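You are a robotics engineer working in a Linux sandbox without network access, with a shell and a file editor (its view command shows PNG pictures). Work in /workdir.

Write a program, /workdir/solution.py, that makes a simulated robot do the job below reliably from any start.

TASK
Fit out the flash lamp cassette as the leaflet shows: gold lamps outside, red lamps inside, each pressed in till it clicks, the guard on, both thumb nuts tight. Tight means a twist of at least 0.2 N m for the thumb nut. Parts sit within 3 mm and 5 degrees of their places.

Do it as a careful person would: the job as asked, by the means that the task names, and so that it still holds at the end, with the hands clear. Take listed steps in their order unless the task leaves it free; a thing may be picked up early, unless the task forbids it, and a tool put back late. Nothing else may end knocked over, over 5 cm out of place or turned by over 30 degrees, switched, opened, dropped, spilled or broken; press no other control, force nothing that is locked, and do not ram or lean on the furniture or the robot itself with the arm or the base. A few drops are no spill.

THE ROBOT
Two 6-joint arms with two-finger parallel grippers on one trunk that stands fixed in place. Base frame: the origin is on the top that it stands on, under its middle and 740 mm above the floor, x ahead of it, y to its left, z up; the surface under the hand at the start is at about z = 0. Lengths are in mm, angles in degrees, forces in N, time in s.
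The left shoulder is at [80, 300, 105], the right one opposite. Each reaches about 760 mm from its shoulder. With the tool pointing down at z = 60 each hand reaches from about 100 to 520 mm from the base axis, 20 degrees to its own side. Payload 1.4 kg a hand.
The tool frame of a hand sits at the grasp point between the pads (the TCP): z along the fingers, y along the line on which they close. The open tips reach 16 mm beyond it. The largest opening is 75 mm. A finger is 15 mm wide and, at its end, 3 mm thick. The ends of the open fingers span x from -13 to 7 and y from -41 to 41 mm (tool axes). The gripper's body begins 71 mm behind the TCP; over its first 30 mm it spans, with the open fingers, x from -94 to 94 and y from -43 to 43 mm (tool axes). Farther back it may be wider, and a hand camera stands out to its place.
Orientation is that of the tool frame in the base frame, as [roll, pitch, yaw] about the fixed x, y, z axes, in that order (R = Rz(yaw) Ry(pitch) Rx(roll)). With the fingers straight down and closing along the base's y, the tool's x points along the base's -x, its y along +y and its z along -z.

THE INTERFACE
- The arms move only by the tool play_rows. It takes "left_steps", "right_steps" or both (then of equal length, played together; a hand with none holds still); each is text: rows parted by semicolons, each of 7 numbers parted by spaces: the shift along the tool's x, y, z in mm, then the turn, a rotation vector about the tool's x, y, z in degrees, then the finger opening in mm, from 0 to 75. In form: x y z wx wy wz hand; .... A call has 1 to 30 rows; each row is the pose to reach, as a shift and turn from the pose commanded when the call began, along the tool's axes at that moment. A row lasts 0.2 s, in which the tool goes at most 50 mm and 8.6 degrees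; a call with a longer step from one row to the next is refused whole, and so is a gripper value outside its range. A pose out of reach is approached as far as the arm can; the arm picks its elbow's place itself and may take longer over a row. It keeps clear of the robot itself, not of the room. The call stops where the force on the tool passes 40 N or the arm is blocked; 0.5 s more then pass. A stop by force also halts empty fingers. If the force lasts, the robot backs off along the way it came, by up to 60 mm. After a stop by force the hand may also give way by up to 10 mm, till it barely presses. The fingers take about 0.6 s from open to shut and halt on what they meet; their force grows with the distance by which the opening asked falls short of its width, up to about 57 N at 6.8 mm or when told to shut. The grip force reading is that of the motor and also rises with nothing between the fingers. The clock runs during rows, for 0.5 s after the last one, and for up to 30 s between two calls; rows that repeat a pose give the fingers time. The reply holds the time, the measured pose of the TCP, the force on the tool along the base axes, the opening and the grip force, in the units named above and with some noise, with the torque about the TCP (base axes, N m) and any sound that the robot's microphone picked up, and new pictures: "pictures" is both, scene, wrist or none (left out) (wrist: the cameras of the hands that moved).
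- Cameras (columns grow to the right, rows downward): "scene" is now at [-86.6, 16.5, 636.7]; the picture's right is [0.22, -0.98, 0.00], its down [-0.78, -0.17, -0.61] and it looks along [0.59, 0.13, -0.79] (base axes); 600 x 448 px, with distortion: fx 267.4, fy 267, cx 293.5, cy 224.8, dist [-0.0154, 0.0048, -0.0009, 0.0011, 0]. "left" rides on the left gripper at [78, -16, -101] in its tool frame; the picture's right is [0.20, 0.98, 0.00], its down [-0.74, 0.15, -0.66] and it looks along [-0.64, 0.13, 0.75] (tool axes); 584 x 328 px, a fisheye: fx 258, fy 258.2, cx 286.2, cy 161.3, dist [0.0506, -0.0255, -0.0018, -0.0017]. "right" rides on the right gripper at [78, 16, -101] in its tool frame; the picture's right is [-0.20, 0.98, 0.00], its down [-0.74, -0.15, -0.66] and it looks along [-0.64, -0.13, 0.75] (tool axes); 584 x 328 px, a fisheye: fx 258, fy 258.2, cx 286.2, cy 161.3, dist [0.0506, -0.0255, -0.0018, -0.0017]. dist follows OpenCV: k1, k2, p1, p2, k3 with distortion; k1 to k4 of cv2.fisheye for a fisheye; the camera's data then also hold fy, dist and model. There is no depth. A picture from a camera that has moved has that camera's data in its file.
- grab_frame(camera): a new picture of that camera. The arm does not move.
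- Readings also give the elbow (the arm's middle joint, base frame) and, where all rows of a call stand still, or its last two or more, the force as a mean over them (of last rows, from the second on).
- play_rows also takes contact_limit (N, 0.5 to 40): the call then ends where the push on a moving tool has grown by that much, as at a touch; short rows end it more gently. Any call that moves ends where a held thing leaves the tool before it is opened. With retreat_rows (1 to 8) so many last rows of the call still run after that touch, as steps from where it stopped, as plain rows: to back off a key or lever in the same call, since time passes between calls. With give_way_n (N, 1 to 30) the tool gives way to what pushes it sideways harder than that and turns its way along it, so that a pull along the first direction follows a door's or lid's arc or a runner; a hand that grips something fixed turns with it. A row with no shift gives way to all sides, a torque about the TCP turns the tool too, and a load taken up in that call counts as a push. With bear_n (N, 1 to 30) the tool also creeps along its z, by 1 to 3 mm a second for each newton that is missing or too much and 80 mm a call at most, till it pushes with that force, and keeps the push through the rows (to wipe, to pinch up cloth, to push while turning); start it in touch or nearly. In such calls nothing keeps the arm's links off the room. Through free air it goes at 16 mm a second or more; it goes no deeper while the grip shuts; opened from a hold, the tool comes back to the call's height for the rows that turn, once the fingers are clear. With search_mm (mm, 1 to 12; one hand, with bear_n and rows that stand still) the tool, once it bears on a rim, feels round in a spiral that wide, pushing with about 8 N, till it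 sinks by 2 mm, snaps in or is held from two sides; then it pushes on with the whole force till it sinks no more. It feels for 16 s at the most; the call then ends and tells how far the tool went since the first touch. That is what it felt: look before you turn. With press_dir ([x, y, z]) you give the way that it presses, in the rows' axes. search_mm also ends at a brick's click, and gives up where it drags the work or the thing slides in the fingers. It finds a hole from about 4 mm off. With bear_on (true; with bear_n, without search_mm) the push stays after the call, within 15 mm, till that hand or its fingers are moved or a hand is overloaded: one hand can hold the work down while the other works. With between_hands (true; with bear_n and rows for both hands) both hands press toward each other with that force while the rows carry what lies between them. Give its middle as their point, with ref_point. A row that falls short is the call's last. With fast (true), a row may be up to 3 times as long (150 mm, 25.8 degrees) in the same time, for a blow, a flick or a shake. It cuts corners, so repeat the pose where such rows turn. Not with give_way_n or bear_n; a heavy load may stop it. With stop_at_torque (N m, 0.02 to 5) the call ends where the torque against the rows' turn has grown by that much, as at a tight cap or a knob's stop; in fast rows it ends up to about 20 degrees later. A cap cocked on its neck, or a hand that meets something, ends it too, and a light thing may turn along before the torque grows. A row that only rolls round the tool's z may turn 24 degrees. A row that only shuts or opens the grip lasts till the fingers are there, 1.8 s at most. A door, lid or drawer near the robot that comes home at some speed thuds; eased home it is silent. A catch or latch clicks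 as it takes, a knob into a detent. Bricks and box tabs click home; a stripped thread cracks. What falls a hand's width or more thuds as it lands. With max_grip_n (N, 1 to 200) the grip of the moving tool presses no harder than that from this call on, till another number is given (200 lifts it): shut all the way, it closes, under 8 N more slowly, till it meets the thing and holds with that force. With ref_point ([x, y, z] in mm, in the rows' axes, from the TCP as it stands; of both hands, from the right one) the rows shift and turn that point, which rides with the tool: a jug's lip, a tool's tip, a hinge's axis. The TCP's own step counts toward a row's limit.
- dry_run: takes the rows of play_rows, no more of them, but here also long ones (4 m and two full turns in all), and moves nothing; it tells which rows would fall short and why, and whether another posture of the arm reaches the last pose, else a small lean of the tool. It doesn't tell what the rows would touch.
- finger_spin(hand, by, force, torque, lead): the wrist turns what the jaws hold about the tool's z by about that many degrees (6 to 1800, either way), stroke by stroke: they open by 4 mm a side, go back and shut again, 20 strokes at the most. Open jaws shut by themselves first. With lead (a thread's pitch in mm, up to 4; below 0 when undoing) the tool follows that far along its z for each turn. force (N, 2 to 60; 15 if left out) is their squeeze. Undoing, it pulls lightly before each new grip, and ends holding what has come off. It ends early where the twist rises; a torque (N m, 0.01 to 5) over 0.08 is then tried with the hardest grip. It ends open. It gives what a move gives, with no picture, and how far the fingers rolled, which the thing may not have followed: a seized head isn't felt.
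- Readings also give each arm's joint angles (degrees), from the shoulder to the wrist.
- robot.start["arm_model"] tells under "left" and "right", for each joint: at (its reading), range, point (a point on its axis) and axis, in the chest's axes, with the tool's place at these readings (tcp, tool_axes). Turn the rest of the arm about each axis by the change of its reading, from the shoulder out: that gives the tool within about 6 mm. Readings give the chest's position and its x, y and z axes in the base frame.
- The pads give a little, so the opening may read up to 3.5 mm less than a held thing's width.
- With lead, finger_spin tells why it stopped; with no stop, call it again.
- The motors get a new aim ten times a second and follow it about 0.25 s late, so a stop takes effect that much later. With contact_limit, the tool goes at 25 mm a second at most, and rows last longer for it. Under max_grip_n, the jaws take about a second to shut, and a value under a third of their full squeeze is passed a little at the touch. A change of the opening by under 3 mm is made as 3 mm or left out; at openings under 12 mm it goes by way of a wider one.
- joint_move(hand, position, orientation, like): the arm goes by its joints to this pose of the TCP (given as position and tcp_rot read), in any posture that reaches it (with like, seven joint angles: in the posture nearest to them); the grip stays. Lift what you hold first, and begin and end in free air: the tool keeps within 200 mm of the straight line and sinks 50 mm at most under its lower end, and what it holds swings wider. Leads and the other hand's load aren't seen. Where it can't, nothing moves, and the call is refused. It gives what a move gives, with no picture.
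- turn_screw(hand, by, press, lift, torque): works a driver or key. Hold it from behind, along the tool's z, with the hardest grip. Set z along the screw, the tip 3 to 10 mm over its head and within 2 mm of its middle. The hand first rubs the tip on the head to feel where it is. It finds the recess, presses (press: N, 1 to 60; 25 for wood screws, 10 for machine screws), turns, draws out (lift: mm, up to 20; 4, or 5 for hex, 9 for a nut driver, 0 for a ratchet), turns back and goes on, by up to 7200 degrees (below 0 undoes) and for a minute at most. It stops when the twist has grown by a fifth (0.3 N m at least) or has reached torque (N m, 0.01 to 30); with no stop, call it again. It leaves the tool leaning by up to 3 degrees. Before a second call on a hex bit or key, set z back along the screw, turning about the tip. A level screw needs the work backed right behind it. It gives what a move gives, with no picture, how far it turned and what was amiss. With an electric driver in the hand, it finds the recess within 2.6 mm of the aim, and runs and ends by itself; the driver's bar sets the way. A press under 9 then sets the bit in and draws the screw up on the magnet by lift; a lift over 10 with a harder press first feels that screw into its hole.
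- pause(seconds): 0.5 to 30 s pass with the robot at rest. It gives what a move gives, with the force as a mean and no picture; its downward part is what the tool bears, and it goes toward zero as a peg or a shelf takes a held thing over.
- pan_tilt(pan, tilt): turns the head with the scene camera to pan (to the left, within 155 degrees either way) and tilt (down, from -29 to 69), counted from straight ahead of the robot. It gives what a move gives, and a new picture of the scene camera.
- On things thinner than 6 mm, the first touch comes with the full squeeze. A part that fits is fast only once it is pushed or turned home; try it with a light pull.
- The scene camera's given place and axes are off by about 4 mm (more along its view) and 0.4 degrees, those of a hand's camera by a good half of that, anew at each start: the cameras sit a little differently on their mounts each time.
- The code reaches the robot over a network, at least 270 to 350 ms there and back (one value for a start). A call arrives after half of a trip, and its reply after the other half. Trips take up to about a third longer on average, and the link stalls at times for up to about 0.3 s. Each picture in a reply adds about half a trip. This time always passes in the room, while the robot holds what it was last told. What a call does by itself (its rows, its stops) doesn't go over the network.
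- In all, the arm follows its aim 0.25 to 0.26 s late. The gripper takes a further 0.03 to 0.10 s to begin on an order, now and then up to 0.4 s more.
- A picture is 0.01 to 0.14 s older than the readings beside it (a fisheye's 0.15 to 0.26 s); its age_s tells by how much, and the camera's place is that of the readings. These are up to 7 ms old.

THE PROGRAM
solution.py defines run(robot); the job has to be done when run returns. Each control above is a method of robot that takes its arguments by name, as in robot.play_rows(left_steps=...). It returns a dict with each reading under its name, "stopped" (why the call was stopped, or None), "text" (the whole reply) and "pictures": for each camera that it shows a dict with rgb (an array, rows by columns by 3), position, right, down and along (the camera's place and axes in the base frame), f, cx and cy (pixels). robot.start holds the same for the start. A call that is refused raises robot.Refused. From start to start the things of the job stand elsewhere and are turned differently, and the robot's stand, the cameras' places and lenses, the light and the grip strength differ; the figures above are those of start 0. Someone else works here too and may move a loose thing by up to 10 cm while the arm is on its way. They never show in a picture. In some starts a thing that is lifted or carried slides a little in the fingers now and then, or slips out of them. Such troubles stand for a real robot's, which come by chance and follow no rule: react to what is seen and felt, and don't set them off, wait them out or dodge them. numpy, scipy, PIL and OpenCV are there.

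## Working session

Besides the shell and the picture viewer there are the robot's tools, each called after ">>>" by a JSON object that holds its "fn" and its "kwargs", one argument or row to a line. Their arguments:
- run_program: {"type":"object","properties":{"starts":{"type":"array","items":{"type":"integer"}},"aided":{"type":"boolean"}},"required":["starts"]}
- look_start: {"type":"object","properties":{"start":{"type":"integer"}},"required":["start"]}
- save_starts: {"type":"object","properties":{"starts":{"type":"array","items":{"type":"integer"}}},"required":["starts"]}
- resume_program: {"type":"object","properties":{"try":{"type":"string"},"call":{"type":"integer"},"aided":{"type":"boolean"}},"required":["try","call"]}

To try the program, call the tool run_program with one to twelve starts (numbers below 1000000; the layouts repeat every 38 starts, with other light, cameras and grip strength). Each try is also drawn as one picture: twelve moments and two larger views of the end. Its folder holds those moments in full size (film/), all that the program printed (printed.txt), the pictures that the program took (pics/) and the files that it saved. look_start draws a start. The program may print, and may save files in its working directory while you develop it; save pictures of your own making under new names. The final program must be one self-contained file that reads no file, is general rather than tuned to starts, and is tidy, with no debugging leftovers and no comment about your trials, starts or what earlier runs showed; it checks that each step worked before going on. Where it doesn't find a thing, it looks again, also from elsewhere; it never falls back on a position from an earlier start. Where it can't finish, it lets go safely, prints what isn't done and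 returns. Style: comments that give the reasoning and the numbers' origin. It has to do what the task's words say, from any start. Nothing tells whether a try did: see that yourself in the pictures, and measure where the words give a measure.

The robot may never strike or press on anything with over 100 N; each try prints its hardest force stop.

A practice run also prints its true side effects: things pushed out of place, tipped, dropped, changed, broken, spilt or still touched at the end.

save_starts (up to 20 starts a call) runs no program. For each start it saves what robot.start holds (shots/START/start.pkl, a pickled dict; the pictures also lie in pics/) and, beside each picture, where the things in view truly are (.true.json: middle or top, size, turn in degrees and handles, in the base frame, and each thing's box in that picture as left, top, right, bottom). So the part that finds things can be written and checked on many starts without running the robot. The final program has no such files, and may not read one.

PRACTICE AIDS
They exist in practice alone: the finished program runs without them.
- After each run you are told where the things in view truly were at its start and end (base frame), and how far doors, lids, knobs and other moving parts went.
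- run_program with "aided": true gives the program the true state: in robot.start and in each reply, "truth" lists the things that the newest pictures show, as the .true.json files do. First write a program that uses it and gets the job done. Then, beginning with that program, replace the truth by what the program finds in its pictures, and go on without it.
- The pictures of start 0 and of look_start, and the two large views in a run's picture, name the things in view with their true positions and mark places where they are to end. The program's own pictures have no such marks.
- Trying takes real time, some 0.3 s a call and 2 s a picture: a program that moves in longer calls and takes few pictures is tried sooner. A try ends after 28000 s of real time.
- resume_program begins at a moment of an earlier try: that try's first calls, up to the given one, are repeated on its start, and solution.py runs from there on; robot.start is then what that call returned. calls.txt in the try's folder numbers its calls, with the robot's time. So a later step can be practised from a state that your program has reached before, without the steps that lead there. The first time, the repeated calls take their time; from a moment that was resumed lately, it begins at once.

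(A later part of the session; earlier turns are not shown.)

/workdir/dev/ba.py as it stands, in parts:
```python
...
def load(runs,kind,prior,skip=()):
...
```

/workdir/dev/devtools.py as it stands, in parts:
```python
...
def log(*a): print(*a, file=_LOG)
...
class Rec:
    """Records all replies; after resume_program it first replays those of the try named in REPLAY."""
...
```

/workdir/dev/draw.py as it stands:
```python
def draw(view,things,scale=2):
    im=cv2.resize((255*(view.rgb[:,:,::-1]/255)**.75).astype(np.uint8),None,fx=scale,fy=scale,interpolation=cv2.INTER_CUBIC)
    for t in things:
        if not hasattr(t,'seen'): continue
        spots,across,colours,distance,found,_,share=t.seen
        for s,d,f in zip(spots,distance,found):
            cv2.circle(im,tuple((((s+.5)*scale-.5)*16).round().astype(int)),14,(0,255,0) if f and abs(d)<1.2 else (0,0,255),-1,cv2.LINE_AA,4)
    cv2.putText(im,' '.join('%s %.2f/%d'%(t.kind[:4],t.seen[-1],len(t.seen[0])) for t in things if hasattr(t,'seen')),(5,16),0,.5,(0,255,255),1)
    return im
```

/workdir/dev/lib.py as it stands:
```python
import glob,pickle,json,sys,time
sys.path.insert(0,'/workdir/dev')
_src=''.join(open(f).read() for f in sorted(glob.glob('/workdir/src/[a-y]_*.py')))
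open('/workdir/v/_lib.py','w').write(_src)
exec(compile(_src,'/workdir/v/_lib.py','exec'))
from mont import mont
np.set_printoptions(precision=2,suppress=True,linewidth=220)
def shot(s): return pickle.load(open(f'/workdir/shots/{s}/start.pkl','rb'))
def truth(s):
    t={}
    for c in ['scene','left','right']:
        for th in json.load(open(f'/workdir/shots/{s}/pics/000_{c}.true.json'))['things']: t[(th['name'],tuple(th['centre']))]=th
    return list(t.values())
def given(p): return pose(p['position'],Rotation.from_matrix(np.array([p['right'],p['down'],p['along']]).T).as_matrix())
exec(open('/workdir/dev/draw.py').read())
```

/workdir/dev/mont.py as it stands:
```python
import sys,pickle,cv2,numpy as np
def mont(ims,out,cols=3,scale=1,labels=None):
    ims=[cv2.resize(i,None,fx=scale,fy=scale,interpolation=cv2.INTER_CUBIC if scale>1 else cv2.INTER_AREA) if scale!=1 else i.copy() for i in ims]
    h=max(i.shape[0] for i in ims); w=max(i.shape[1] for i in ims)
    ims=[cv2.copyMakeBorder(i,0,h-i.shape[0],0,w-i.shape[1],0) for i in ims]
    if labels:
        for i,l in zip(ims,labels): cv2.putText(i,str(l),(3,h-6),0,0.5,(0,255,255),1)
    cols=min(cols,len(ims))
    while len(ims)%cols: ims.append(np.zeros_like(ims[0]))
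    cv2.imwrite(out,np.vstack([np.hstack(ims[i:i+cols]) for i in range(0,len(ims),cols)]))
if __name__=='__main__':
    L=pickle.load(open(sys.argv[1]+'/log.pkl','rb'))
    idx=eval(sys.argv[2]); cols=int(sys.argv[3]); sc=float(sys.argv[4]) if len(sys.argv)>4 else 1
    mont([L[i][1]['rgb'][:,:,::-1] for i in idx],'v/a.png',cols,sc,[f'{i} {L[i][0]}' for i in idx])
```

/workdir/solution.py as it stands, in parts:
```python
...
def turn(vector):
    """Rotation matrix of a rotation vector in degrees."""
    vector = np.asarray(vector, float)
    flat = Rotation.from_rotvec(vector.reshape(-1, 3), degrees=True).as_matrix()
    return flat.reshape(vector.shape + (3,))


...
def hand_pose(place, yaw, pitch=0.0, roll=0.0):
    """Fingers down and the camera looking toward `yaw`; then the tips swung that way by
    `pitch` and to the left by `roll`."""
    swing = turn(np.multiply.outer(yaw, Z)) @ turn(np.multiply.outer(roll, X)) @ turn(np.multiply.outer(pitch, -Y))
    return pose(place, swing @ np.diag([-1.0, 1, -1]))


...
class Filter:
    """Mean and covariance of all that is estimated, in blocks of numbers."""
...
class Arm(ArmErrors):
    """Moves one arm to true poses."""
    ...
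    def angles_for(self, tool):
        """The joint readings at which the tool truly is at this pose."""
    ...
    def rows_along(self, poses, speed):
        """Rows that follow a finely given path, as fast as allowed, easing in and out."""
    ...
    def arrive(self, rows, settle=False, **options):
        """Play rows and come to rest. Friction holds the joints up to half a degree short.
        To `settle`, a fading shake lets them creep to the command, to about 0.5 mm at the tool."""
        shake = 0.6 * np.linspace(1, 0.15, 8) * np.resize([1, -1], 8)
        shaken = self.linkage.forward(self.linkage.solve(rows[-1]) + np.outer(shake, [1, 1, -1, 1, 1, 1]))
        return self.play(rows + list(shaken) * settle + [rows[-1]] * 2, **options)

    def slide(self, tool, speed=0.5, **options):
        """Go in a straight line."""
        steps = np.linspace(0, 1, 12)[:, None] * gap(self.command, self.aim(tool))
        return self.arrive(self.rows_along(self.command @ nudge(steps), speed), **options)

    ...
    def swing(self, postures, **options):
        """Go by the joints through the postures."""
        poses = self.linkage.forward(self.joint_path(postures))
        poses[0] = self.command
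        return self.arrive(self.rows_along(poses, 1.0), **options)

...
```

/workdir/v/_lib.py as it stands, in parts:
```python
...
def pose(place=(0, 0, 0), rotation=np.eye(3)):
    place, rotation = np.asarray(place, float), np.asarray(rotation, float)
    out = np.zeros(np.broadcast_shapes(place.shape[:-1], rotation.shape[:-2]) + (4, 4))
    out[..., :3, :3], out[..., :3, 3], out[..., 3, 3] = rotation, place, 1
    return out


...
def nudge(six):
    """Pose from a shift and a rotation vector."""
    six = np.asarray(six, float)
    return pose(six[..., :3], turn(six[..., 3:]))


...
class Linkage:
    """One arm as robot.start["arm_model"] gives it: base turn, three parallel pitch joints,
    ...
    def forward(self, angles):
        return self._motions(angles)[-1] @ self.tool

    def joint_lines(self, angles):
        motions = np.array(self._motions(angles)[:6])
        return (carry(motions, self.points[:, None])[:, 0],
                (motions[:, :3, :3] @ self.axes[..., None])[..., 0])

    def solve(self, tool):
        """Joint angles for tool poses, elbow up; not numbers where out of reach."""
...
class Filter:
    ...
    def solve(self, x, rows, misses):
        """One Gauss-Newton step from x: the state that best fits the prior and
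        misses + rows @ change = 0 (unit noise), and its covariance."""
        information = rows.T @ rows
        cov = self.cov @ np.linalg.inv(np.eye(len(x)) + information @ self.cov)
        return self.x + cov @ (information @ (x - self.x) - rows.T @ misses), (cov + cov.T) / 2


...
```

View /workdir/runs/017_start2/film.png

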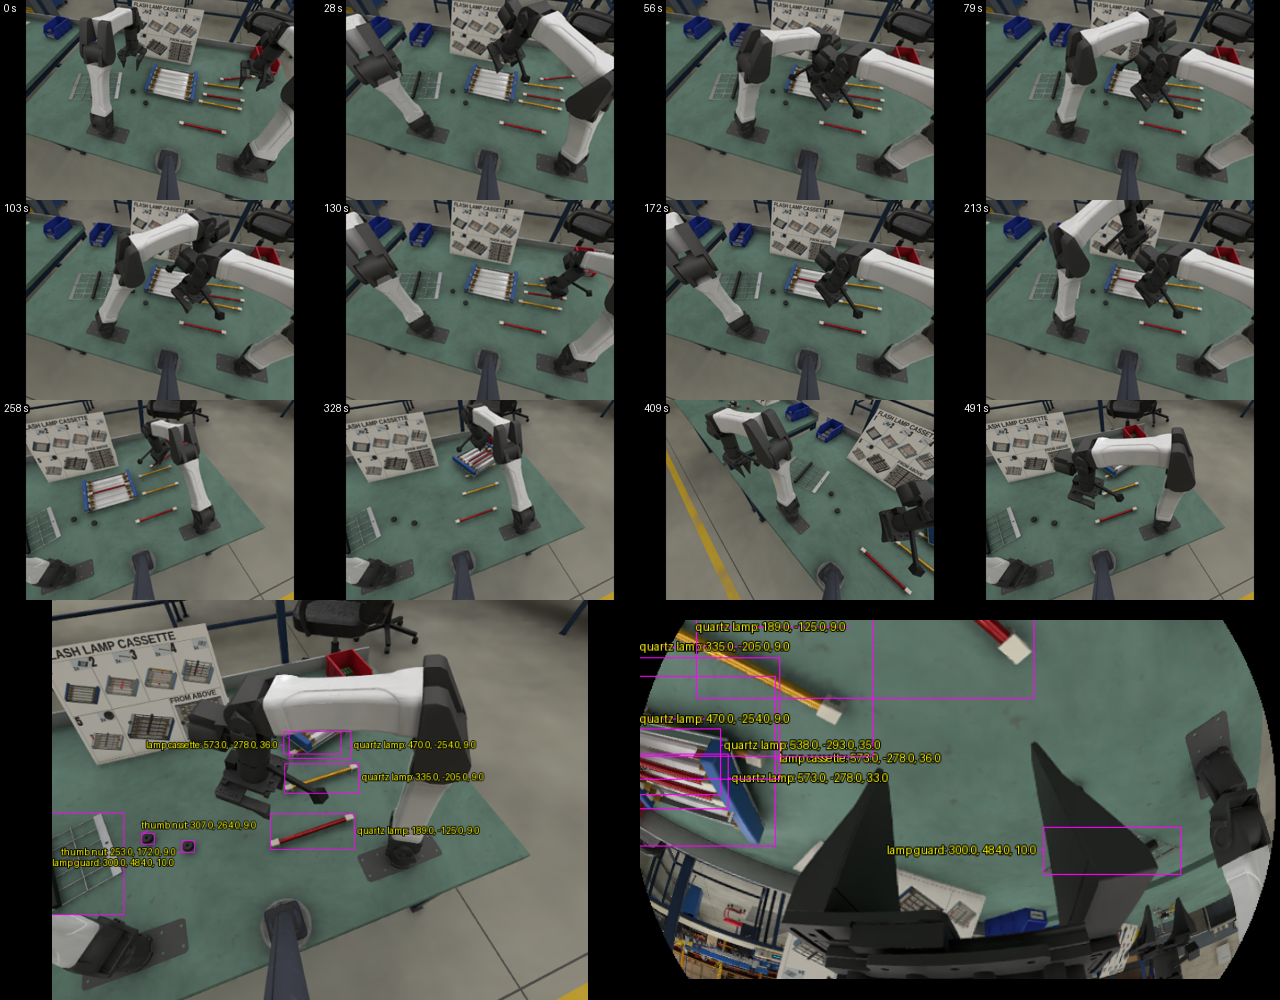

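```bash
cd /workdir; cat > dev/t34.py <<'E'
exec(open('/workdir/dev/lib.py').read())
def recs(run):
    f=open(glob.glob(f'/workdir/runs/{run}/rec.pkl')[0],'rb'); out=[]
    while True:
        try: out.append(pickle.load(f))
        except EOFError: return out
def rd(r,s): return pose(r[s+'_position'],Rotation.from_euler('xyz',r[s+'_tcp_rot'],degrees=True).as_matrix())
def jt(L,q,r,s):
    P,A=L.joint_lines(q); T=L.forward(q); F=np.array(r.get(s+'_mean force',r[s+'_force'])); M=np.array(r[s+'_torque'])
    return (A*(np.cross((T[:3,3]-P)/1000,F)+M)).sum(1)
if __name__=='__main__':
  for run in ('017_start2','017_start0'):
    R=recs(run); st=R[0][1]
    for s in ('right','left'):
        L=Linkage(st,s); print(run,s,L.axes.sum(1)); cmd=rd(st,s)
        for name,r,k in R[1:]:
            if name!='play_rows' or s+'_steps' not in k: continue
            row=np.array(k[s+'_steps'].split(';')[-1].split(),float); cmd=cmd@nudge(row[:6]); q=L.solve(rd(r,s))
            if r['time']>172 or (s=='left' and r['time']>30) or r['stopped']: break
            print('%6.1f'%r['time'],'dq',L.solve(cmd)-q,'tau',-jt(L,q,r,s),k.get('bear_n',''))
E
python3 dev/t34.py; grep -n "not clicked" -B28 runs/017_start2/log.txt | cut -c1-220
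```

```text
017_start2 right [ 1.  1.  1.  1. -1.  1.]
   4.6 dq [-0.07 -0.14 -0.02  0.17  0.08 -0.08] tau [ 0.03  0.14  0.87  0.68 -0.02  0.03] 
  28.1 dq [-0.05  0.06 -0.32  0.19 -0.02  0.03] tau [ 0.32 -0.47 -0.56 -0.34 -0.13  0.05] 
  33.8 dq [ 0.06  0.19 -0.32  0.2  -0.01 -0.06] tau [ 0.26 -0.24 -0.19 -0.06 -0.13  0.05] 
  39.7 dq [-0.   -0.14  0.19 -0.13 -0.03 -0.12] tau [-0.07 -0.09  0.21  0.31  0.    0.01] 
  42.5 dq [ 0.01 -0.42  0.25  0.01  0.14  0.2 ] tau [ 0.27  0.26  0.78  0.51 -0.13  0.05] 
 118.7 dq [-0.04  0.03  0.05  0.11 -0.18 -0.16] tau [-0.11  0.02 -0.11 -0.14  0.04 -0.05] 
 122.4 dq [ 0.02 -0.08  0.02  0.06 -0.04 -0.12] tau [ 0.25 -0.07 -0.2  -0.11 -0.13 -0.02] 
 126.0 dq [-0.07  0.19  0.33 -0.14 -0.13 -0.2 ] tau [-0.01  0.03 -0.49 -0.43 -0.01 -0.06] 
 127.6 dq [-0.08  0.16  0.35 -0.23 -0.13 -0.18] tau [-0.    0.23 -0.15 -0.32  0.04 -0.08] 
 129.7 dq [-0.15 -0.72 -0.08  0.18 -0.16 -0.32] tau [-0.01 -0.71 -0.7  -0.14  0.01 -0.02] 
 131.5 dq [-0.06 -0.46 -0.34  0.27 -0.13 -0.25] tau [ 0.08 -0.82 -0.71 -0.04 -0.08  0.01] 
 134.3 dq [-0.05 -0.03 -0.16 -0.18 -0.07  0.29] tau [-0.2  -0.92 -1.44 -1.25  0.07 -0.15] 
 138.0 dq [ 0.01 -0.16 -0.62  0.37 -0.16  0.05] tau [-0.14 -0.34  0.23  0.55  0.04  0.07] 
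 141.5 dq [-0.06 -0.02 -0.91  0.56 -0.2  -0.12] tau [ 0.27 -0.16  0.28  0.47 -0.13  0.1 ] 
 145.1 dq [-0.07 -0.23  0.32 -0.38 -0.1  -0.12] tau [-0.9  -0.67 -0.89 -0.68  0.27 -0.15] 
 148.9 dq [-0.09  0.52 -0.08 -0.45 -0.55  0.01] tau [ 0.24  0.51  0.18 -0.12 -0.17  0.06] 
 152.1 dq [-0.16  1.74 -2.78  1.92 -0.51  0.04] tau [ 0.01  3.83  2.99  1.01 -0.06  0.24] 10
 154.9 dq [-0.2   3.36 -5.98  4.69 -0.45  0.02] tau [ 0.14  6.09  3.89  0.56 -0.    0.16] 15
 157.7 dq [-0.27  4.29 -7.97  6.44 -0.51 -0.01] tau [ 0.05  8.1   4.35 -0.15  0.04  0.11] 20
 162.5 dq [-0.13  2.24 -3.91  2.81 -0.47  0.1 ] tau [-0.17  2.86  0.06 -1.65 -0.01 -0.1 ] 1
 164.4 dq [-0.08  1.05 -3.21  2.74 -0.11  0.1 ] tau [-0.11  1.69 -0.19 -1.27  0.02 -0.15] 
 166.0 dq [-0.13  0.25 -5.52  5.07 -0.22  0.12] tau [-0.03 -0.44 -0.54 -0.39  0.   -0.04] 
 167.8 dq [-0.15  1.32 -8.03  6.15 -0.12 -0.03] tau [ 0.07 -0.45  0.15  0.52 -0.03  0.06] 
 170.3 dq [ 0.03 -0.   -4.89  4.83  0.26  0.26] tau [ 0.11  0.3   0.77  0.47 -0.11  0.05] 
017_start2 left [-1.  1.  1.  1.  1. -1.]
   8.6 dq [ 0.01 -0.14  0.28 -0.2   0.02  0.07] tau [-0.12  0.4   0.34  0.04  0.07 -0.04] 
  14.3 dq [-0.   -0.05  0.07  0.08  0.08  0.05] tau [ 0.16  0.4   0.77  0.49 -0.08  0.08] 
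  20.2 dq [ 0.05  0.01 -0.13  0.11  0.17 -0.03] tau [-0.15 -0.1  -0.11 -0.01  0.05  0.01] 
  24.2 dq [ 0.02 -0.18 -0.05 -0.   -0.01 -0.19] tau [ 0.04  0.27  1.02  0.71 -0.06  0.01] 
017_start0 right [ 1.  1.  1.  1. -1.  1.]
   4.6 dq [ 0.3  -0.49  0.19  0.11  0.12  0.1 ] tau [ 0.07  0.33  1.04  0.7  -0.04 -0.03] 
  27.4 dq [ 0.07  0.06 -0.16  0.06  0.02 -0.11] tau [ 0.13 -0.31  0.1   0.36 -0.08  0.06] 
  33.1 dq [-0.01 -0.56  1.02 -0.7   0.08 -0.06] tau [-0.13  0.18  0.26  0.22  0.02 -0.01] 
  39.1 dq [ 0.02  0.09  0.35 -0.12 -0.18 -0.24] tau [ 0.03  0.   -0.39 -0.52 -0.02 -0.07] 
  42.4 dq [-0.07 -0.33  0.21 -0.04  0.12  0.09] tau [-0.05  0.41  1.33  0.88  0.05 -0.05] 
017_start0 left [-1.  1.  1.  1.  1. -1.]
   8.4 dq [-0.04 -0.01 -0.    0.03  0.01  0.05] tau [ 0.02  0.19  0.34  0.11 -0.02  0.01] 
  14.1 dq [-0.08 -0.17  0.22 -0.11 -0.05 -0.04] tau [-0.    0.07  0.02 -0.01 -0.01 -0.01] 
  20.0 dq [ 0.   -0.06  0.02 -0.04  0.06  0.02] tau [ 0.04  0.29  0.34  0.06 -0.03  0.02] 
  23.3 dq [-0.27 -0.1   0.76 -0.62 -0.41 -0.32] tau [ 0.09 -0.3  -0.8  -0.52 -0.06 -0.03] 
185-  [ 269.9] r 28 [453.2  17.8  96.1] F [-7.  -4.3 -3.5] w 10.7 g 54 tw -0.06   
186-  pic 039 see cass 0.80/168 red 0.96/24 | cass true [421  67  27]/-90/0 err [ 1.2  2.1 -0. ] red true [450  59  86]/-90/1 err [2.2 3.1 1.2]
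187-  [ 273.5] r 13 [460.7  24.9  57.1] F [-1.6 -0.5 -1.4] w 10.7 g 55 tw 0.00   
188-  pic 040 see cass 0.83/314 red 0.89/28 | cass true [421  67  27]/-90/0 err [ 0.8  2.6 -0.1] red true [459  65  48]/-90/1 err [1.6 1.8 1.4]
189-over 26.0 [-3.5 -0.8 27.1 -3.5 -0.9 23.8] in hand [-5.8  0.   0.2  0.1  0.7  0.1]
190-  [ 277.0] r 12 [460.5  27.2  47.4] F [-1.1 -0.1 -0.4] w 10.7 g 53 tw -0.03   
191-  pic 041 see cass 0.83/372 red 0.77/31 | cass true [421  67  27]/-90/0 err [ 0.8  2.5 -0.1] red true [459  68  39]/-90/0 err [0.5 1.5 1.1]
192-over 18.0 [-0.6 -0.1 16.6 -0.6  0.6 15.6] in hand [-5.9  0.3  0.1  0.1  0.9  0.3]
193-  [ 280.5] r 12 [460.6  28.1  48.7] F [-1.4 -0.7 -0.3] w 10.7 g 54 tw 0.01   
194-  pic 042 see cass 0.82/357 red 0.83/29 | cass true [421  67  27]/-90/0 err [ 0.6  2.8 -0.1] red true [460  68  40]/-91/1 err [0.2 1.4 1.4]
195-over 18.0 [-1.  -0.5 17.8 -1.  -0.8 17.1] in hand [-6.2  0.4  0.1  0.3  1.   0.4]
196-  [ 284.0] r 12 [459.9  28.7  50.2] F [2.  2.3 0.5] w 10.7 g 55 tw -0.00   
197-  pic 043 see cass 0.82/339 red 0.81/31 | cass true [421  67  27]/-90/0 err [ 0.5  2.7 -0.1] red true [459  69  42]/-91/1 err [0.2 2.3 1.3]
198-over 18.0 [ 1.   0.5 19.   1.   0.1 19.7] in hand [-5.7  0.4  0.   1.1  0.8  0.3]
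199-  [ 287.6] r 12 [459.6  28.1  50.4] F [-2.1 -2.6 -0.8] w 10.7 g 54 tw -0.00   
200-  pic 044 see cass 0.82/352 red 0.78/32 | cass true [421  67  27]/-90/0 err [ 0.6  2.6 -0.1] red true [458  69  42]/-91/1 err [1.1 1.7 0.8]
201-over 18.0 [ 0.6  0.8 18.6  0.6  0.2 19.2] in hand [-5.5  0.4 -0.   1.2  0.7  0.3]
202-  [ 291.3] r 13 [459.7  27.3  35.5] F [-2.4 -2.3  0. ] w 10.7 g 54 tw -0.01   
203-  pic 045 see cass 0.86/452 red 0.82/38 | cass true [421  67  27]/-90/0 err [ 0.6  2.6 -0.1] red true [459  67  28]/-90/3 err [ 0.7  1.9 -0.1]
204-over -2.0 [-1.3  0.4  2.9 -1.3 -0.6  5. ] in hand [-5.6  0.1 -0.3 -0.2  0.2 -0.2]
205-  [ 294.4] r 10 [460.2  26.5  32.7] F [3.  1.2 7.7] w 11.1 g 54 tw 0.18 {'bear_n': 10}  
206-  [ 297.2] r 10 [459.8  27.1  31.9] F [ 2.4  0.1 13.2] w 11.1 g 54 tw 0.16 {'bear_n': 15}  
207-  [ 300.0] r 10 [459.6  27.1  31.2] F [-0.7 -2.1 17.8] w 11.1 g 54 tw 0.27 {'bear_n': 20}  
208-  [ 302.8] r 10 [459.1  27.4  30.1] F [-3.7 -5.1 22.3] w 11.1 g 55 tw 0.32 {'bear_n': 25}  
209-  [ 305.6] r 10 [458.   27.2  25.9] F [-6.2 -7.2 27.2] w 11.1 g 54 tw 0.39 {'bear_n': 30}  snap
210-  [ 310.5] r 20 [459.4  26.9  31.2] F [-10.   -8.5  10.3] w 11.1 g 54 tw 0.13 {'bear_n': 1}  
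211-  pic 046 see cass 0.87/438 red 0.87/30 | cass true [421  67  27]/-90/0 err [ 0.6  2.6 -0.1] red true [459  67  24]/-90/0 err [0.8 4.2 1.9]
212-clicked True [ 0.9 -0.4  0.2  0.9 -0.1  3.7]
213:TROUBLE the red lamp has not clicked in
```

```bash
cd /workdir; cat > dev/x6.py <<'E'


def run(robot):
    robot=Rec(robot); F=Filter(); a=Arm(robot,'right',F); L=a.linkage; K=np.array([1.4,1.4,1.4,.17,.17,.17])
    for r,pitch,dy in ((260,5,0),(420,12,60),(550,28,0)):
        T=lambda z: hand_pose(L.foot+turn(Z*-22)@(r,0,z),-22+dy,pitch)
        a.swing([a.angles_for(T(70))],opening=11,free=False)
        for z in range(50,-30,-5):
            a.slide(T(z),free=False)
            if a.read[2,3]-a.command[2,3]>5: break
        rest=a.command; q=L.solve(a.read); P,A=L.joint_lines(q); lever=(np.cross((a.read[:3,3]-P)/1000,-Z)*A).sum(1); log('lever',lever*100)
        for f in (5,10,15,20,25,30,34,20,0):
            goal=L.solve(rest)+f*lever/K
            try: a.arrive(a.rows_along(L.forward(np.linspace(L.solve(a.command),goal,5)),.3)+[L.forward(goal)],free=False)
            except Trouble as e: log(e); break
            log(f,'dq',L.solve(a.command)-L.solve(a.read),'M',np.array(a.reply['right_torque'])*10)
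        a.slide(T(70),free=False)
E
(cat src/[a-g]_*.py dev/devtools.py dev/x6.py) > solution.py
```

```text
(no output)
```

>>> {"fn": "run_program", "kwargs": {
  "starts": [2,40],
  "aided": true
}}

```text
start 2: the program ran to its end; ended at 112 s after 60 calls; force stops 0; side effects: none; picture: runs/018_start2/film.png
truly, at the start (base frame, mm): lamp cassette middle [421.0, 67.0, 27.0], turned -90.0 degrees; lamp guard middle [300.0, 484.0, 10.0], turned -74.0 degrees; quartz lamp middle [337.0, -203.0, 9.0], turned -89.0 degrees; quartz lamp middle [189.0, -125.0, 9.0], turned 91.0 degrees; quartz lamp middle [391.0, -221.0, 9.0], turned -87.0 degrees; quartz lamp middle [558.0, -302.0, 9.0], turned 112.0 degrees; quartz lamp middle [472.0, -220.0, 9.0], turned 94.0 degrees; thumb nut middle [253.0, 172.0, 9.0], turned 168.0 degrees; thumb nut middle [307.0, 264.0, 9.0], turned -12.0 degrees; leaflet middle [703.0, 189.0, 133.0], turned -92.0 degrees; terminal block middle [718.0, -450.0, 12.0], turned 91.0 degrees; parts bin middle [719.0, -460.0, 38.0], turned -86.0 degrees
truly, at the end (base frame, mm): lamp cassette middle [421.0, 67.0, 27.0], turned -90.0 degrees; lamp guard middle [300.0, 484.0, 10.0], turned -74.0 degrees; quartz lamp middle [337.0, -203.0, 9.0], turned -89.0 degrees; quartz lamp middle [189.0, -125.0, 9.0], turned 91.0 degrees; quartz lamp middle [391.0, -221.0, 9.0], turned -87.0 degrees; quartz lamp middle [558.0, -302.0, 9.0], turned 112.0 degrees; quartz lamp middle [472.0, -220.0, 9.0], turned 94.0 degrees; thumb nut middle [253.0, 172.0, 9.0], turned 168.0 degrees; thumb nut middle [307.0, 264.0, 9.0], turned -12.0 degrees; terminal block middle [666.0, -458.0, 12.0], turned 98.0 degrees; terminal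 block middle [718.0, -450.0, 12.0], turned 91.0 degrees; parts bin middle [719.0, -460.0, 38.0], turned -86.0 degrees; terminal block middle [770.0, -466.0, 12.0], turned 97.0 degrees; leaflet middle [703.0, 189.0, 133.0], turned -92.0 degrees

start 40: the program ran to its end; ended at 115 s after 60 calls; force stops 0; side effects: none; picture: runs/018_start40/film.png
truly, at the start (base frame, mm): lamp cassette middle [421.0, 67.0, 27.0], turned -90.0 degrees; lamp guard middle [300.0, 484.0, 10.0], turned -74.0 degrees; quartz lamp middle [337.0, -203.0, 9.0], turned -89.0 degrees; quartz lamp middle [189.0, -125.0, 9.0], turned 91.0 degrees; quartz lamp middle [391.0, -221.0, 9.0], turned -87.0 degrees; quartz lamp middle [558.0, -302.0, 9.0], turned 112.0 degrees; quartz lamp middle [472.0, -220.0, 9.0], turned 94.0 degrees; thumb nut middle [253.0, 172.0, 9.0], turned 168.0 degrees; thumb nut middle [307.0, 264.0, 9.0], turned -12.0 degrees; leaflet middle [703.0, 189.0, 133.0], turned -92.0 degrees; terminal block middle [718.0, -450.0, 12.0], turned 91.0 degrees; parts bin middle [719.0, -460.0, 38.0], turned -86.0 degrees
truly, at the end (base frame, mm): lamp cassette middle [421.0, 67.0, 27.0], turned -90.0 degrees; lamp guard middle [300.0, 484.0, 10.0], turned -74.0 degrees; quartz lamp middle [337.0, -203.0, 9.0], turned -89.0 degrees; quartz lamp middle [189.0, -125.0, 9.0], turned 91.0 degrees; quartz lamp middle [391.0, -221.0, 9.0], turned -87.0 degrees; quartz lamp middle [558.0, -302.0, 9.0], turned 112.0 degrees; quartz lamp middle [472.0, -220.0, 9.0], turned 94.0 degrees; thumb nut middle [253.0, 172.0, 9.0], turned 168.0 degrees; thumb nut middle [307.0, 264.0, 9.0], turned -12.0 degrees; terminal block middle [666.0, -458.0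, 12.0], turned 98.0 degrees; terminal block middle [718.0, -450.0, 12.0], turned 91.0 degrees; parts bin middle [719.0, -460.0, 38.0], turned -86.0 degrees; terminal block middle [770.0, -466.0, 12.0], turned 97.0 degrees; leaflet middle [703.0, 189.0, 133.0], turned -92.0 degrees
```

```bash
cd /workdir && ls . src dev && wc -l src/* && cat dev/x6.py && cat runs/018_start2/log.txt
```

```text
.:
dev
dump.py
pics
runs
shots
solution.py
src
start0
v

dev:
arm0.py
b.sh
ba.py
ba2.py
cas0.py
devtools.py
draw.py
e1.py
e2.py
e3.py
e4.py
edge0.py
fake.py
fake2.py
fitdims.py
kin.py
kin2.py
km.py
lib.py
mont.py
sub.py
t1.py
t10.py
t11.py
t12.py
t13.py
t14.py
t15.py
t16.py
t17.py
t18.py
t19.py
t2.py
t20.py
t21.py
t22.py
t23.py
t24.py
t25.py
t26.py
t27.py
t28.py
t29.py
t3.py
t30.py
t31.py
t32.py
t33.py
t34.py
t4.py
t5.py
t6.py
t7.py
t8.py
t9.py
vis0.py
x1.py
x2.py
x3.py
x4.py
x5.py
x6.py
x_common.py
xb.sh

src:
a_geometry.py
b_shapes.py
c_vision.py
d_linkage.py
e_filter.py
f_arm.py
g_motion.py
h_parts.py
i_bench.py
j_plan.py
k_job.py
  109 src/a_geometry.py
  138 src/b_shapes.py
  179 src/c_vision.py
   76 src/d_linkage.py
  148 src/e_filter.py
   63 src/f_arm.py
  128 src/g_motion.py
  110 src/h_parts.py
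   73 src/i_bench.py
  136 src/j_plan.py
  340 src/k_job.py
 1500 total


def run(robot):
    robot=Rec(robot); F=Filter(); a=Arm(robot,'right',F); L=a.linkage; K=np.array([1.4,1.4,1.4,.17,.17,.17])
    for r,pitch,dy in ((260,5,0),(420,12,60),(550,28,0)):
        T=lambda z: hand_pose(L.foot+turn(Z*-22)@(r,0,z),-22+dy,pitch)
        a.swing([a.angles_for(T(70))],opening=11,free=False)
        for z in range(50,-30,-5):
            a.slide(T(z),free=False)
            if a.read[2,3]-a.command[2,3]>5: break
        rest=a.command; q=L.solve(a.read); P,A=L.joint_lines(q); lever=(np.cross((a.read[:3,3]-P)/1000,-Z)*A).sum(1); log('lever',lever*100)
        for f in (5,10,15,20,25,30,34,20,0):
            goal=L.solve(rest)+f*lever/K
            try: a.arrive(a.rows_along(L.forward(np.linspace(L.solve(a.command),goal,5)),.3)+[L.forward(goal)],free=False)
            except Trouble as e: log(e); break
            log(f,'dq',L.solve(a.command)-L.solve(a.read),'M',np.array(a.reply['right_torque'])*10)
        a.slide(T(70),free=False)
  [   2.1] r  7 [ 302.1 -395.9   69.4] F [ 2.8 -0.1  0.4] w 11.5 g 0 tw -0.01   
  [   3.8] r  4 [ 301.9 -397.    51.1] F [ 1.  -0.3  1.3] w 11.5 g 0 tw -0.03   
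  [   5.4] r  4 [ 301.7 -397.    46.6] F [-0.1  0.2  1.1] w 11.5 g 0 tw -0.02   
  [   7.0] r  4 [ 301.9 -397.2   41.5] F [ 0.4 -0.1  1.8] w 11.5 g 0 tw -0.03   
  [   8.6] r  4 [ 301.4 -396.7   36.4] F [-0.7  0.1  0.5] w 11.5 g 0 tw -0.01   
  [  10.2] r  4 [ 301.2 -397.1   31.4] F [-0.2  0.1  0.8] w 11.5 g 0 tw 0.01   
  [  11.8] r  4 [ 301.6 -397.    26.9] F [ 0.3 -0.1  1. ] w 11.5 g 0 tw 0.03   
  [  13.4] r  4 [ 301.3 -397.3   21.2] F [ 0.6 -0.6  1.5] w 11.5 g 0 tw -0.02   
  [  15.0] r  4 [ 301.5 -397.2   16. ] F [ 0.1 -0.2  1.5] w 11.5 g 0 tw 0.01   
  [  16.6] r  4 [ 301.4 -397.2   14. ] F [0.1 0.2 4.3] w 11.5 g 0 tw -0.01   
  [  18.3] r  4 [ 301.4 -397.1   13.8] F [ 1.4 -0.6  8.6] w 11.5 g 0 tw 0.02   
lever [ 0.  24.2 20.8 -2.  -0.1  0. ]
  [  20.1] r  5 [ 301.  -397.4   13.5] F [-0.4  0.2 12.2] w 11.1 g 0 tw -0.03   
5 dq [-0.1  2.1  1.5 -2.2 -0.2 -0.1] M [ 0.5  0.2 -0.3]
  [  21.9] r  5 [ 301.3 -397.2   13.2] F [-1.4  0.2 17. ] w 11.1 g 0 tw 0.03   
10 dq [-0.1  3.   2.2 -2.6 -0.2 -0.1] M [ 0.3 -0.3  0.3]
  [  23.7] r  5 [ 301.3 -396.9   12.9] F [-0.1  0.1 22.4] w 11.1 g 0 tw -0.03   
15 dq [-0.1  3.8  2.9 -3.1 -0.2 -0. ] M [ 0.7  0.5 -0.3]
  [  25.5] r  5 [ 300.6 -396.8   12.5] F [-0.5 -0.3 25.9] w 11.1 g 0 tw 0.00   
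20 dq [-0.1  4.5  3.7 -3.9 -0.2  0. ] M [ 0.5 -0.1  0.1]
  [  27.3] r  5 [ 298.3 -396.1    9.4] F [-1.4  0.6 28.6] w 11.1 g 0 tw 0.01   
25 dq [-0.1  4.8  4.2 -4.5 -0.2 -0. ] M [ 0.  -0.9  0.1]
  [  29.1] r  5 [ 297.9 -396.1    9.1] F [-1.2  0.4 33.2] w 11.1 g 0 tw 0.02   
30 dq [-0.   5.7  4.8 -5.  -0.2  0. ] M [-0.2 -1.2  0.2]
  [  31.0] r  5 [ 297.9 -395.8    8.9] F [-1.2  0.1 37.4] w 11.1 g 0 tw 0.00   
34 dq [-0.   6.6  5.1 -5.2 -0.2  0. ] M [-0.9 -0.8  0. ]
  [  33.0] r  6 [ 300.1 -397.8   12. ] F [-0.9  0.4 25.3] w 11.1 g 0 tw 0.03   
20 dq [ 0.1  4.5  3.6 -3.8 -0.1  0.1] M [-0.2  0.3  0.3]
  [  35.2] r  7 [ 301.2 -397.1   13.7] F [-2.5  0.9  6.6] w 11.1 g 0 tw 0.03   
0 dq [-0.1  1.3  0.7 -1.6 -0.1  0. ] M [-0.1 -0.5  0.3]
  [  37.2] r  6 [ 299.4 -395.7   67.6] F [ 0.2 -0.1 -1.7] w 11.5 g 0 tw -0.01   
  [  40.2] r 11 [ 449.4 -458.1   70.8] F [-3.3  1.8 -1.6] w 11.5 g 0 tw -0.02   
  [  41.8] r  4 [ 448.9 -458.1   52.4] F [ 0.3 -0.5  1. ] w 11.5 g 0 tw -0.02   
  [  43.4] r  4 [ 449.5 -458.3   48.2] F [-0.4 -0.1  0.9] w 11.5 g 0 tw -0.00   
  [  45.0] r  4 [ 449.  -457.5   42.3] F [ 1.3 -1.   1.6] w 11.5 g 0 tw -0.02   
  [  46.7] r  4 [ 448.7 -459.    38.1] F [ 0.9 -0.6  1.4] w 11.5 g 0 tw -0.07   
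  [  48.3] r  4 [ 449.  -458.1   33.4] F [-0.  -0.2  1.3] w 11.5 g 0 tw -0.03   
  [  49.9] r  4 [ 448.9 -458.9   28.3] F [-0.4  0.2  1.4] w 11.5 g 0 tw -0.01   
  [  51.5] r  4 [ 448.9 -457.9   22.8] F [ 0.  -0.1  0.5] w 11.5 g 0 tw -0.01   
  [  53.1] r  4 [ 448.5 -458.1   18.2] F [-0.  -0.2  0.6] w 11.5 g 0 tw -0.01   
  [  54.7] r  4 [ 449.  -458.2   11.7] F [ 0.3 -0.1  0.6] w 11.5 g 0 tw 0.02   
  [  56.3] r  4 [ 448.8 -458.6   11.4] F [ 2.4 -0.9  3.3] w 11.5 g 0 tw -0.00   
lever [ 0.  40.2 25.3  0.8 -0.8  0.1]
  [  58.4] r  6 [ 448.6 -458.4   10.9] F [-1.1 -0.2  7.5] w 11.5 g 0 tw -0.04   
5 dq [ 0.1  2.2  1.  -0.3 -0.4 -0. ] M [ 0.6  0.3 -0.3]
  [  60.4] r  6 [ 448.3 -458.    10.3] F [ 0.  -0.6 13.1] w 11.5 g 0 tw 0.02   
10 dq [ 0.   3.5  2.  -0.2 -0.6 -0.1] M [0.5 0.8 0.4]
  [  62.4] r  6 [ 448.1 -457.6    9.8] F [-0.9 -0.2 16.9] w 11.5 g 0 tw 0.01   
15 dq [ 0.   5.   2.7  0.2 -0.8 -0.1] M [0.7 0.4 0.3]
  [  64.4] r  6 [ 447.4 -458.     9.3] F [ 0.   0.1 21.9] w 11.1 g 0 tw 0.00   
20 dq [ 0.1  6.4  3.6  0.4 -1.1 -0.1] M [0.6 0.7 0.2]
  [  66.4] r  6 [ 445.6 -456.8    7.4] F [ 0.  -0.7 25.9] w 11.1 g 0 tw 0.01   
25 dq [ 0.   7.7  4.3  0.5 -1.2  0. ] M [0.9 0.8 0.4]
  [  68.4] r  6 [ 444.4 -456.4    3. ] F [-0.9  0.1 29.4] w 11.1 g 0 tw 0.05   
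30 dq [ 0.   8.4  5.2  0.6 -1.5 -0.1] M [ 0.4 -0.9  0.5]
  [  70.2] r  5 [ 444.  -456.6    2.6] F [-1.7  0.3 32.3] w 11.1 g 0 tw 0.09   
34 dq [ 0.1  9.6  5.9  0.8 -1.6 -0.1] M [ 0.4 -0.1  1. ]
  [  72.7] r  8 [ 448.  -456.8    9.3] F [-1.  -0.1 22.2] w 11.1 g 0 tw 0.03   
20 dq [-0.   6.3  3.6  0.4 -1.1 -0.1] M [0.8 0.3 0.5]
  [  75.3] r  9 [ 449.  -457.5   11.5] F [-3.5  1.4  1.9] w 11.5 g 0 tw 0.02   
0 dq [-0.1  0.8  0.2 -0.6 -0.4 -0.3] M [ 0.1 -0.5  0.2]
  [  77.3] r  6 [ 448.1 -457.4   67.9] F [-1.7  1.1 -1.6] w 11.5 g 0 tw -0.05   
  [  80.3] r 11 [ 569.1 -503.2   72.2] F [-4.9  2.2 -0.9] w 11.5 g 0 tw 0.02   
  [  81.9] r  4 [ 570.  -504.    51.5] F [ 4.1 -1.2  1.3] w 11.5 g 0 tw -0.03   
  [  83.5] r  4 [ 570.2 -504.3   46.5] F [ 2.7 -1.1  0.6] w 11.5 g 0 tw 0.02   
  [  85.1] r  4 [ 570.5 -504.5   41.8] F [ 1.4 -0.4  0.5] w 11.5 g 0 tw 0.03   
  [  86.8] r  4 [ 569.5 -504.5   36.3] F [ 0.8 -0.1  1.1] w 11.5 g 0 tw 0.02   
  [  88.4] r  4 [ 570.2 -504.4   33.1] F [ 2.3 -0.3  0.9] w 11.5 g 0 tw 0.01   
  [  90.0] r  4 [ 569.8 -504.1   26.9] F [ 2.9 -1.1  1.2] w 11.5 g 0 tw 0.02   
  [  91.6] r  4 [ 569.6 -504.3   23.2] F [0.5 0.  0.9] w 11.5 g 0 tw -0.01   
  [  93.3] r  4 [ 569.9 -504.9   18. ] F [ 3.4 -1.4  1.4] w 11.5 g 0 tw -0.00   
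  [  94.9] r  4 [ 569.8 -504.7   13.1] F [ 1.5 -0.8  0.7] w 11.5 g 0 tw 0.01   
  [  96.5] r  4 [ 570.6 -505.1    9. ] F [ 2.1 -1.   1.2] w 11.5 g 0 tw 0.02   
  [  98.1] r  4 [ 570.4 -504.4    7.5] F [ 3.5 -1.   3.8] w 11.5 g 0 tw 0.02   
lever [ 0.  53.3 33.2  8.1 -0.   0. ]
  [ 100.3] r  7 [ 569.3 -505.3    6.3] F [-2.2  1.3  6.2] w 11.1 g 0 tw -0.02   
5 dq [-0.   2.8  0.8  2.2 -0.  -0. ] M [-0.3 -0.3 -0.3]
  [ 102.5] r  7 [ 569.1 -504.7    5.2] F [-2.3  1.1 11.1] w 11.1 g 0 tw 0.01   
10 dq [-0.1  4.4  2.5  4.   0.   0. ] M [-0.8 -0.5 -0.2]
  [ 104.7] r  7 [ 567.9 -503.9    3.7] F [-1.3  0.7 16. ] w 11.5 g 0 tw -0.02   
15 dq [-0.1  6.4  3.2  6.6 -0.3 -0. ] M [-0.8 -0.8 -0.5]
  [ 106.9] r  7 [ 565.2 -504.1    1.1] F [-0.5  0.7 20.5] w 11.1 g 0 tw 0.04   
20 dq [-0.1  8.1  4.3  8.6 -0.3  0. ] M [-2.  -0.9 -0.4]
  [ 109.6] r  7 [ 573.3 -505.9    7.7] F [ 0.2  0.2 25.1] w 11.5 g 0 tw 0.02  stopped in row 7 (right hand): the arm was blocked (hand on something outside); the commanded pose is now the measured one 
the right arm was stopped in row 7 (right hand): the arm was blocked (hand on something outside); the commanded pose is now the measured one
  [ 111.6] r  6 [ 561.7 -504.9   60. ] F [-6.3  2.8 -1.7] w 11.5 g 0 tw 0.00   
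```

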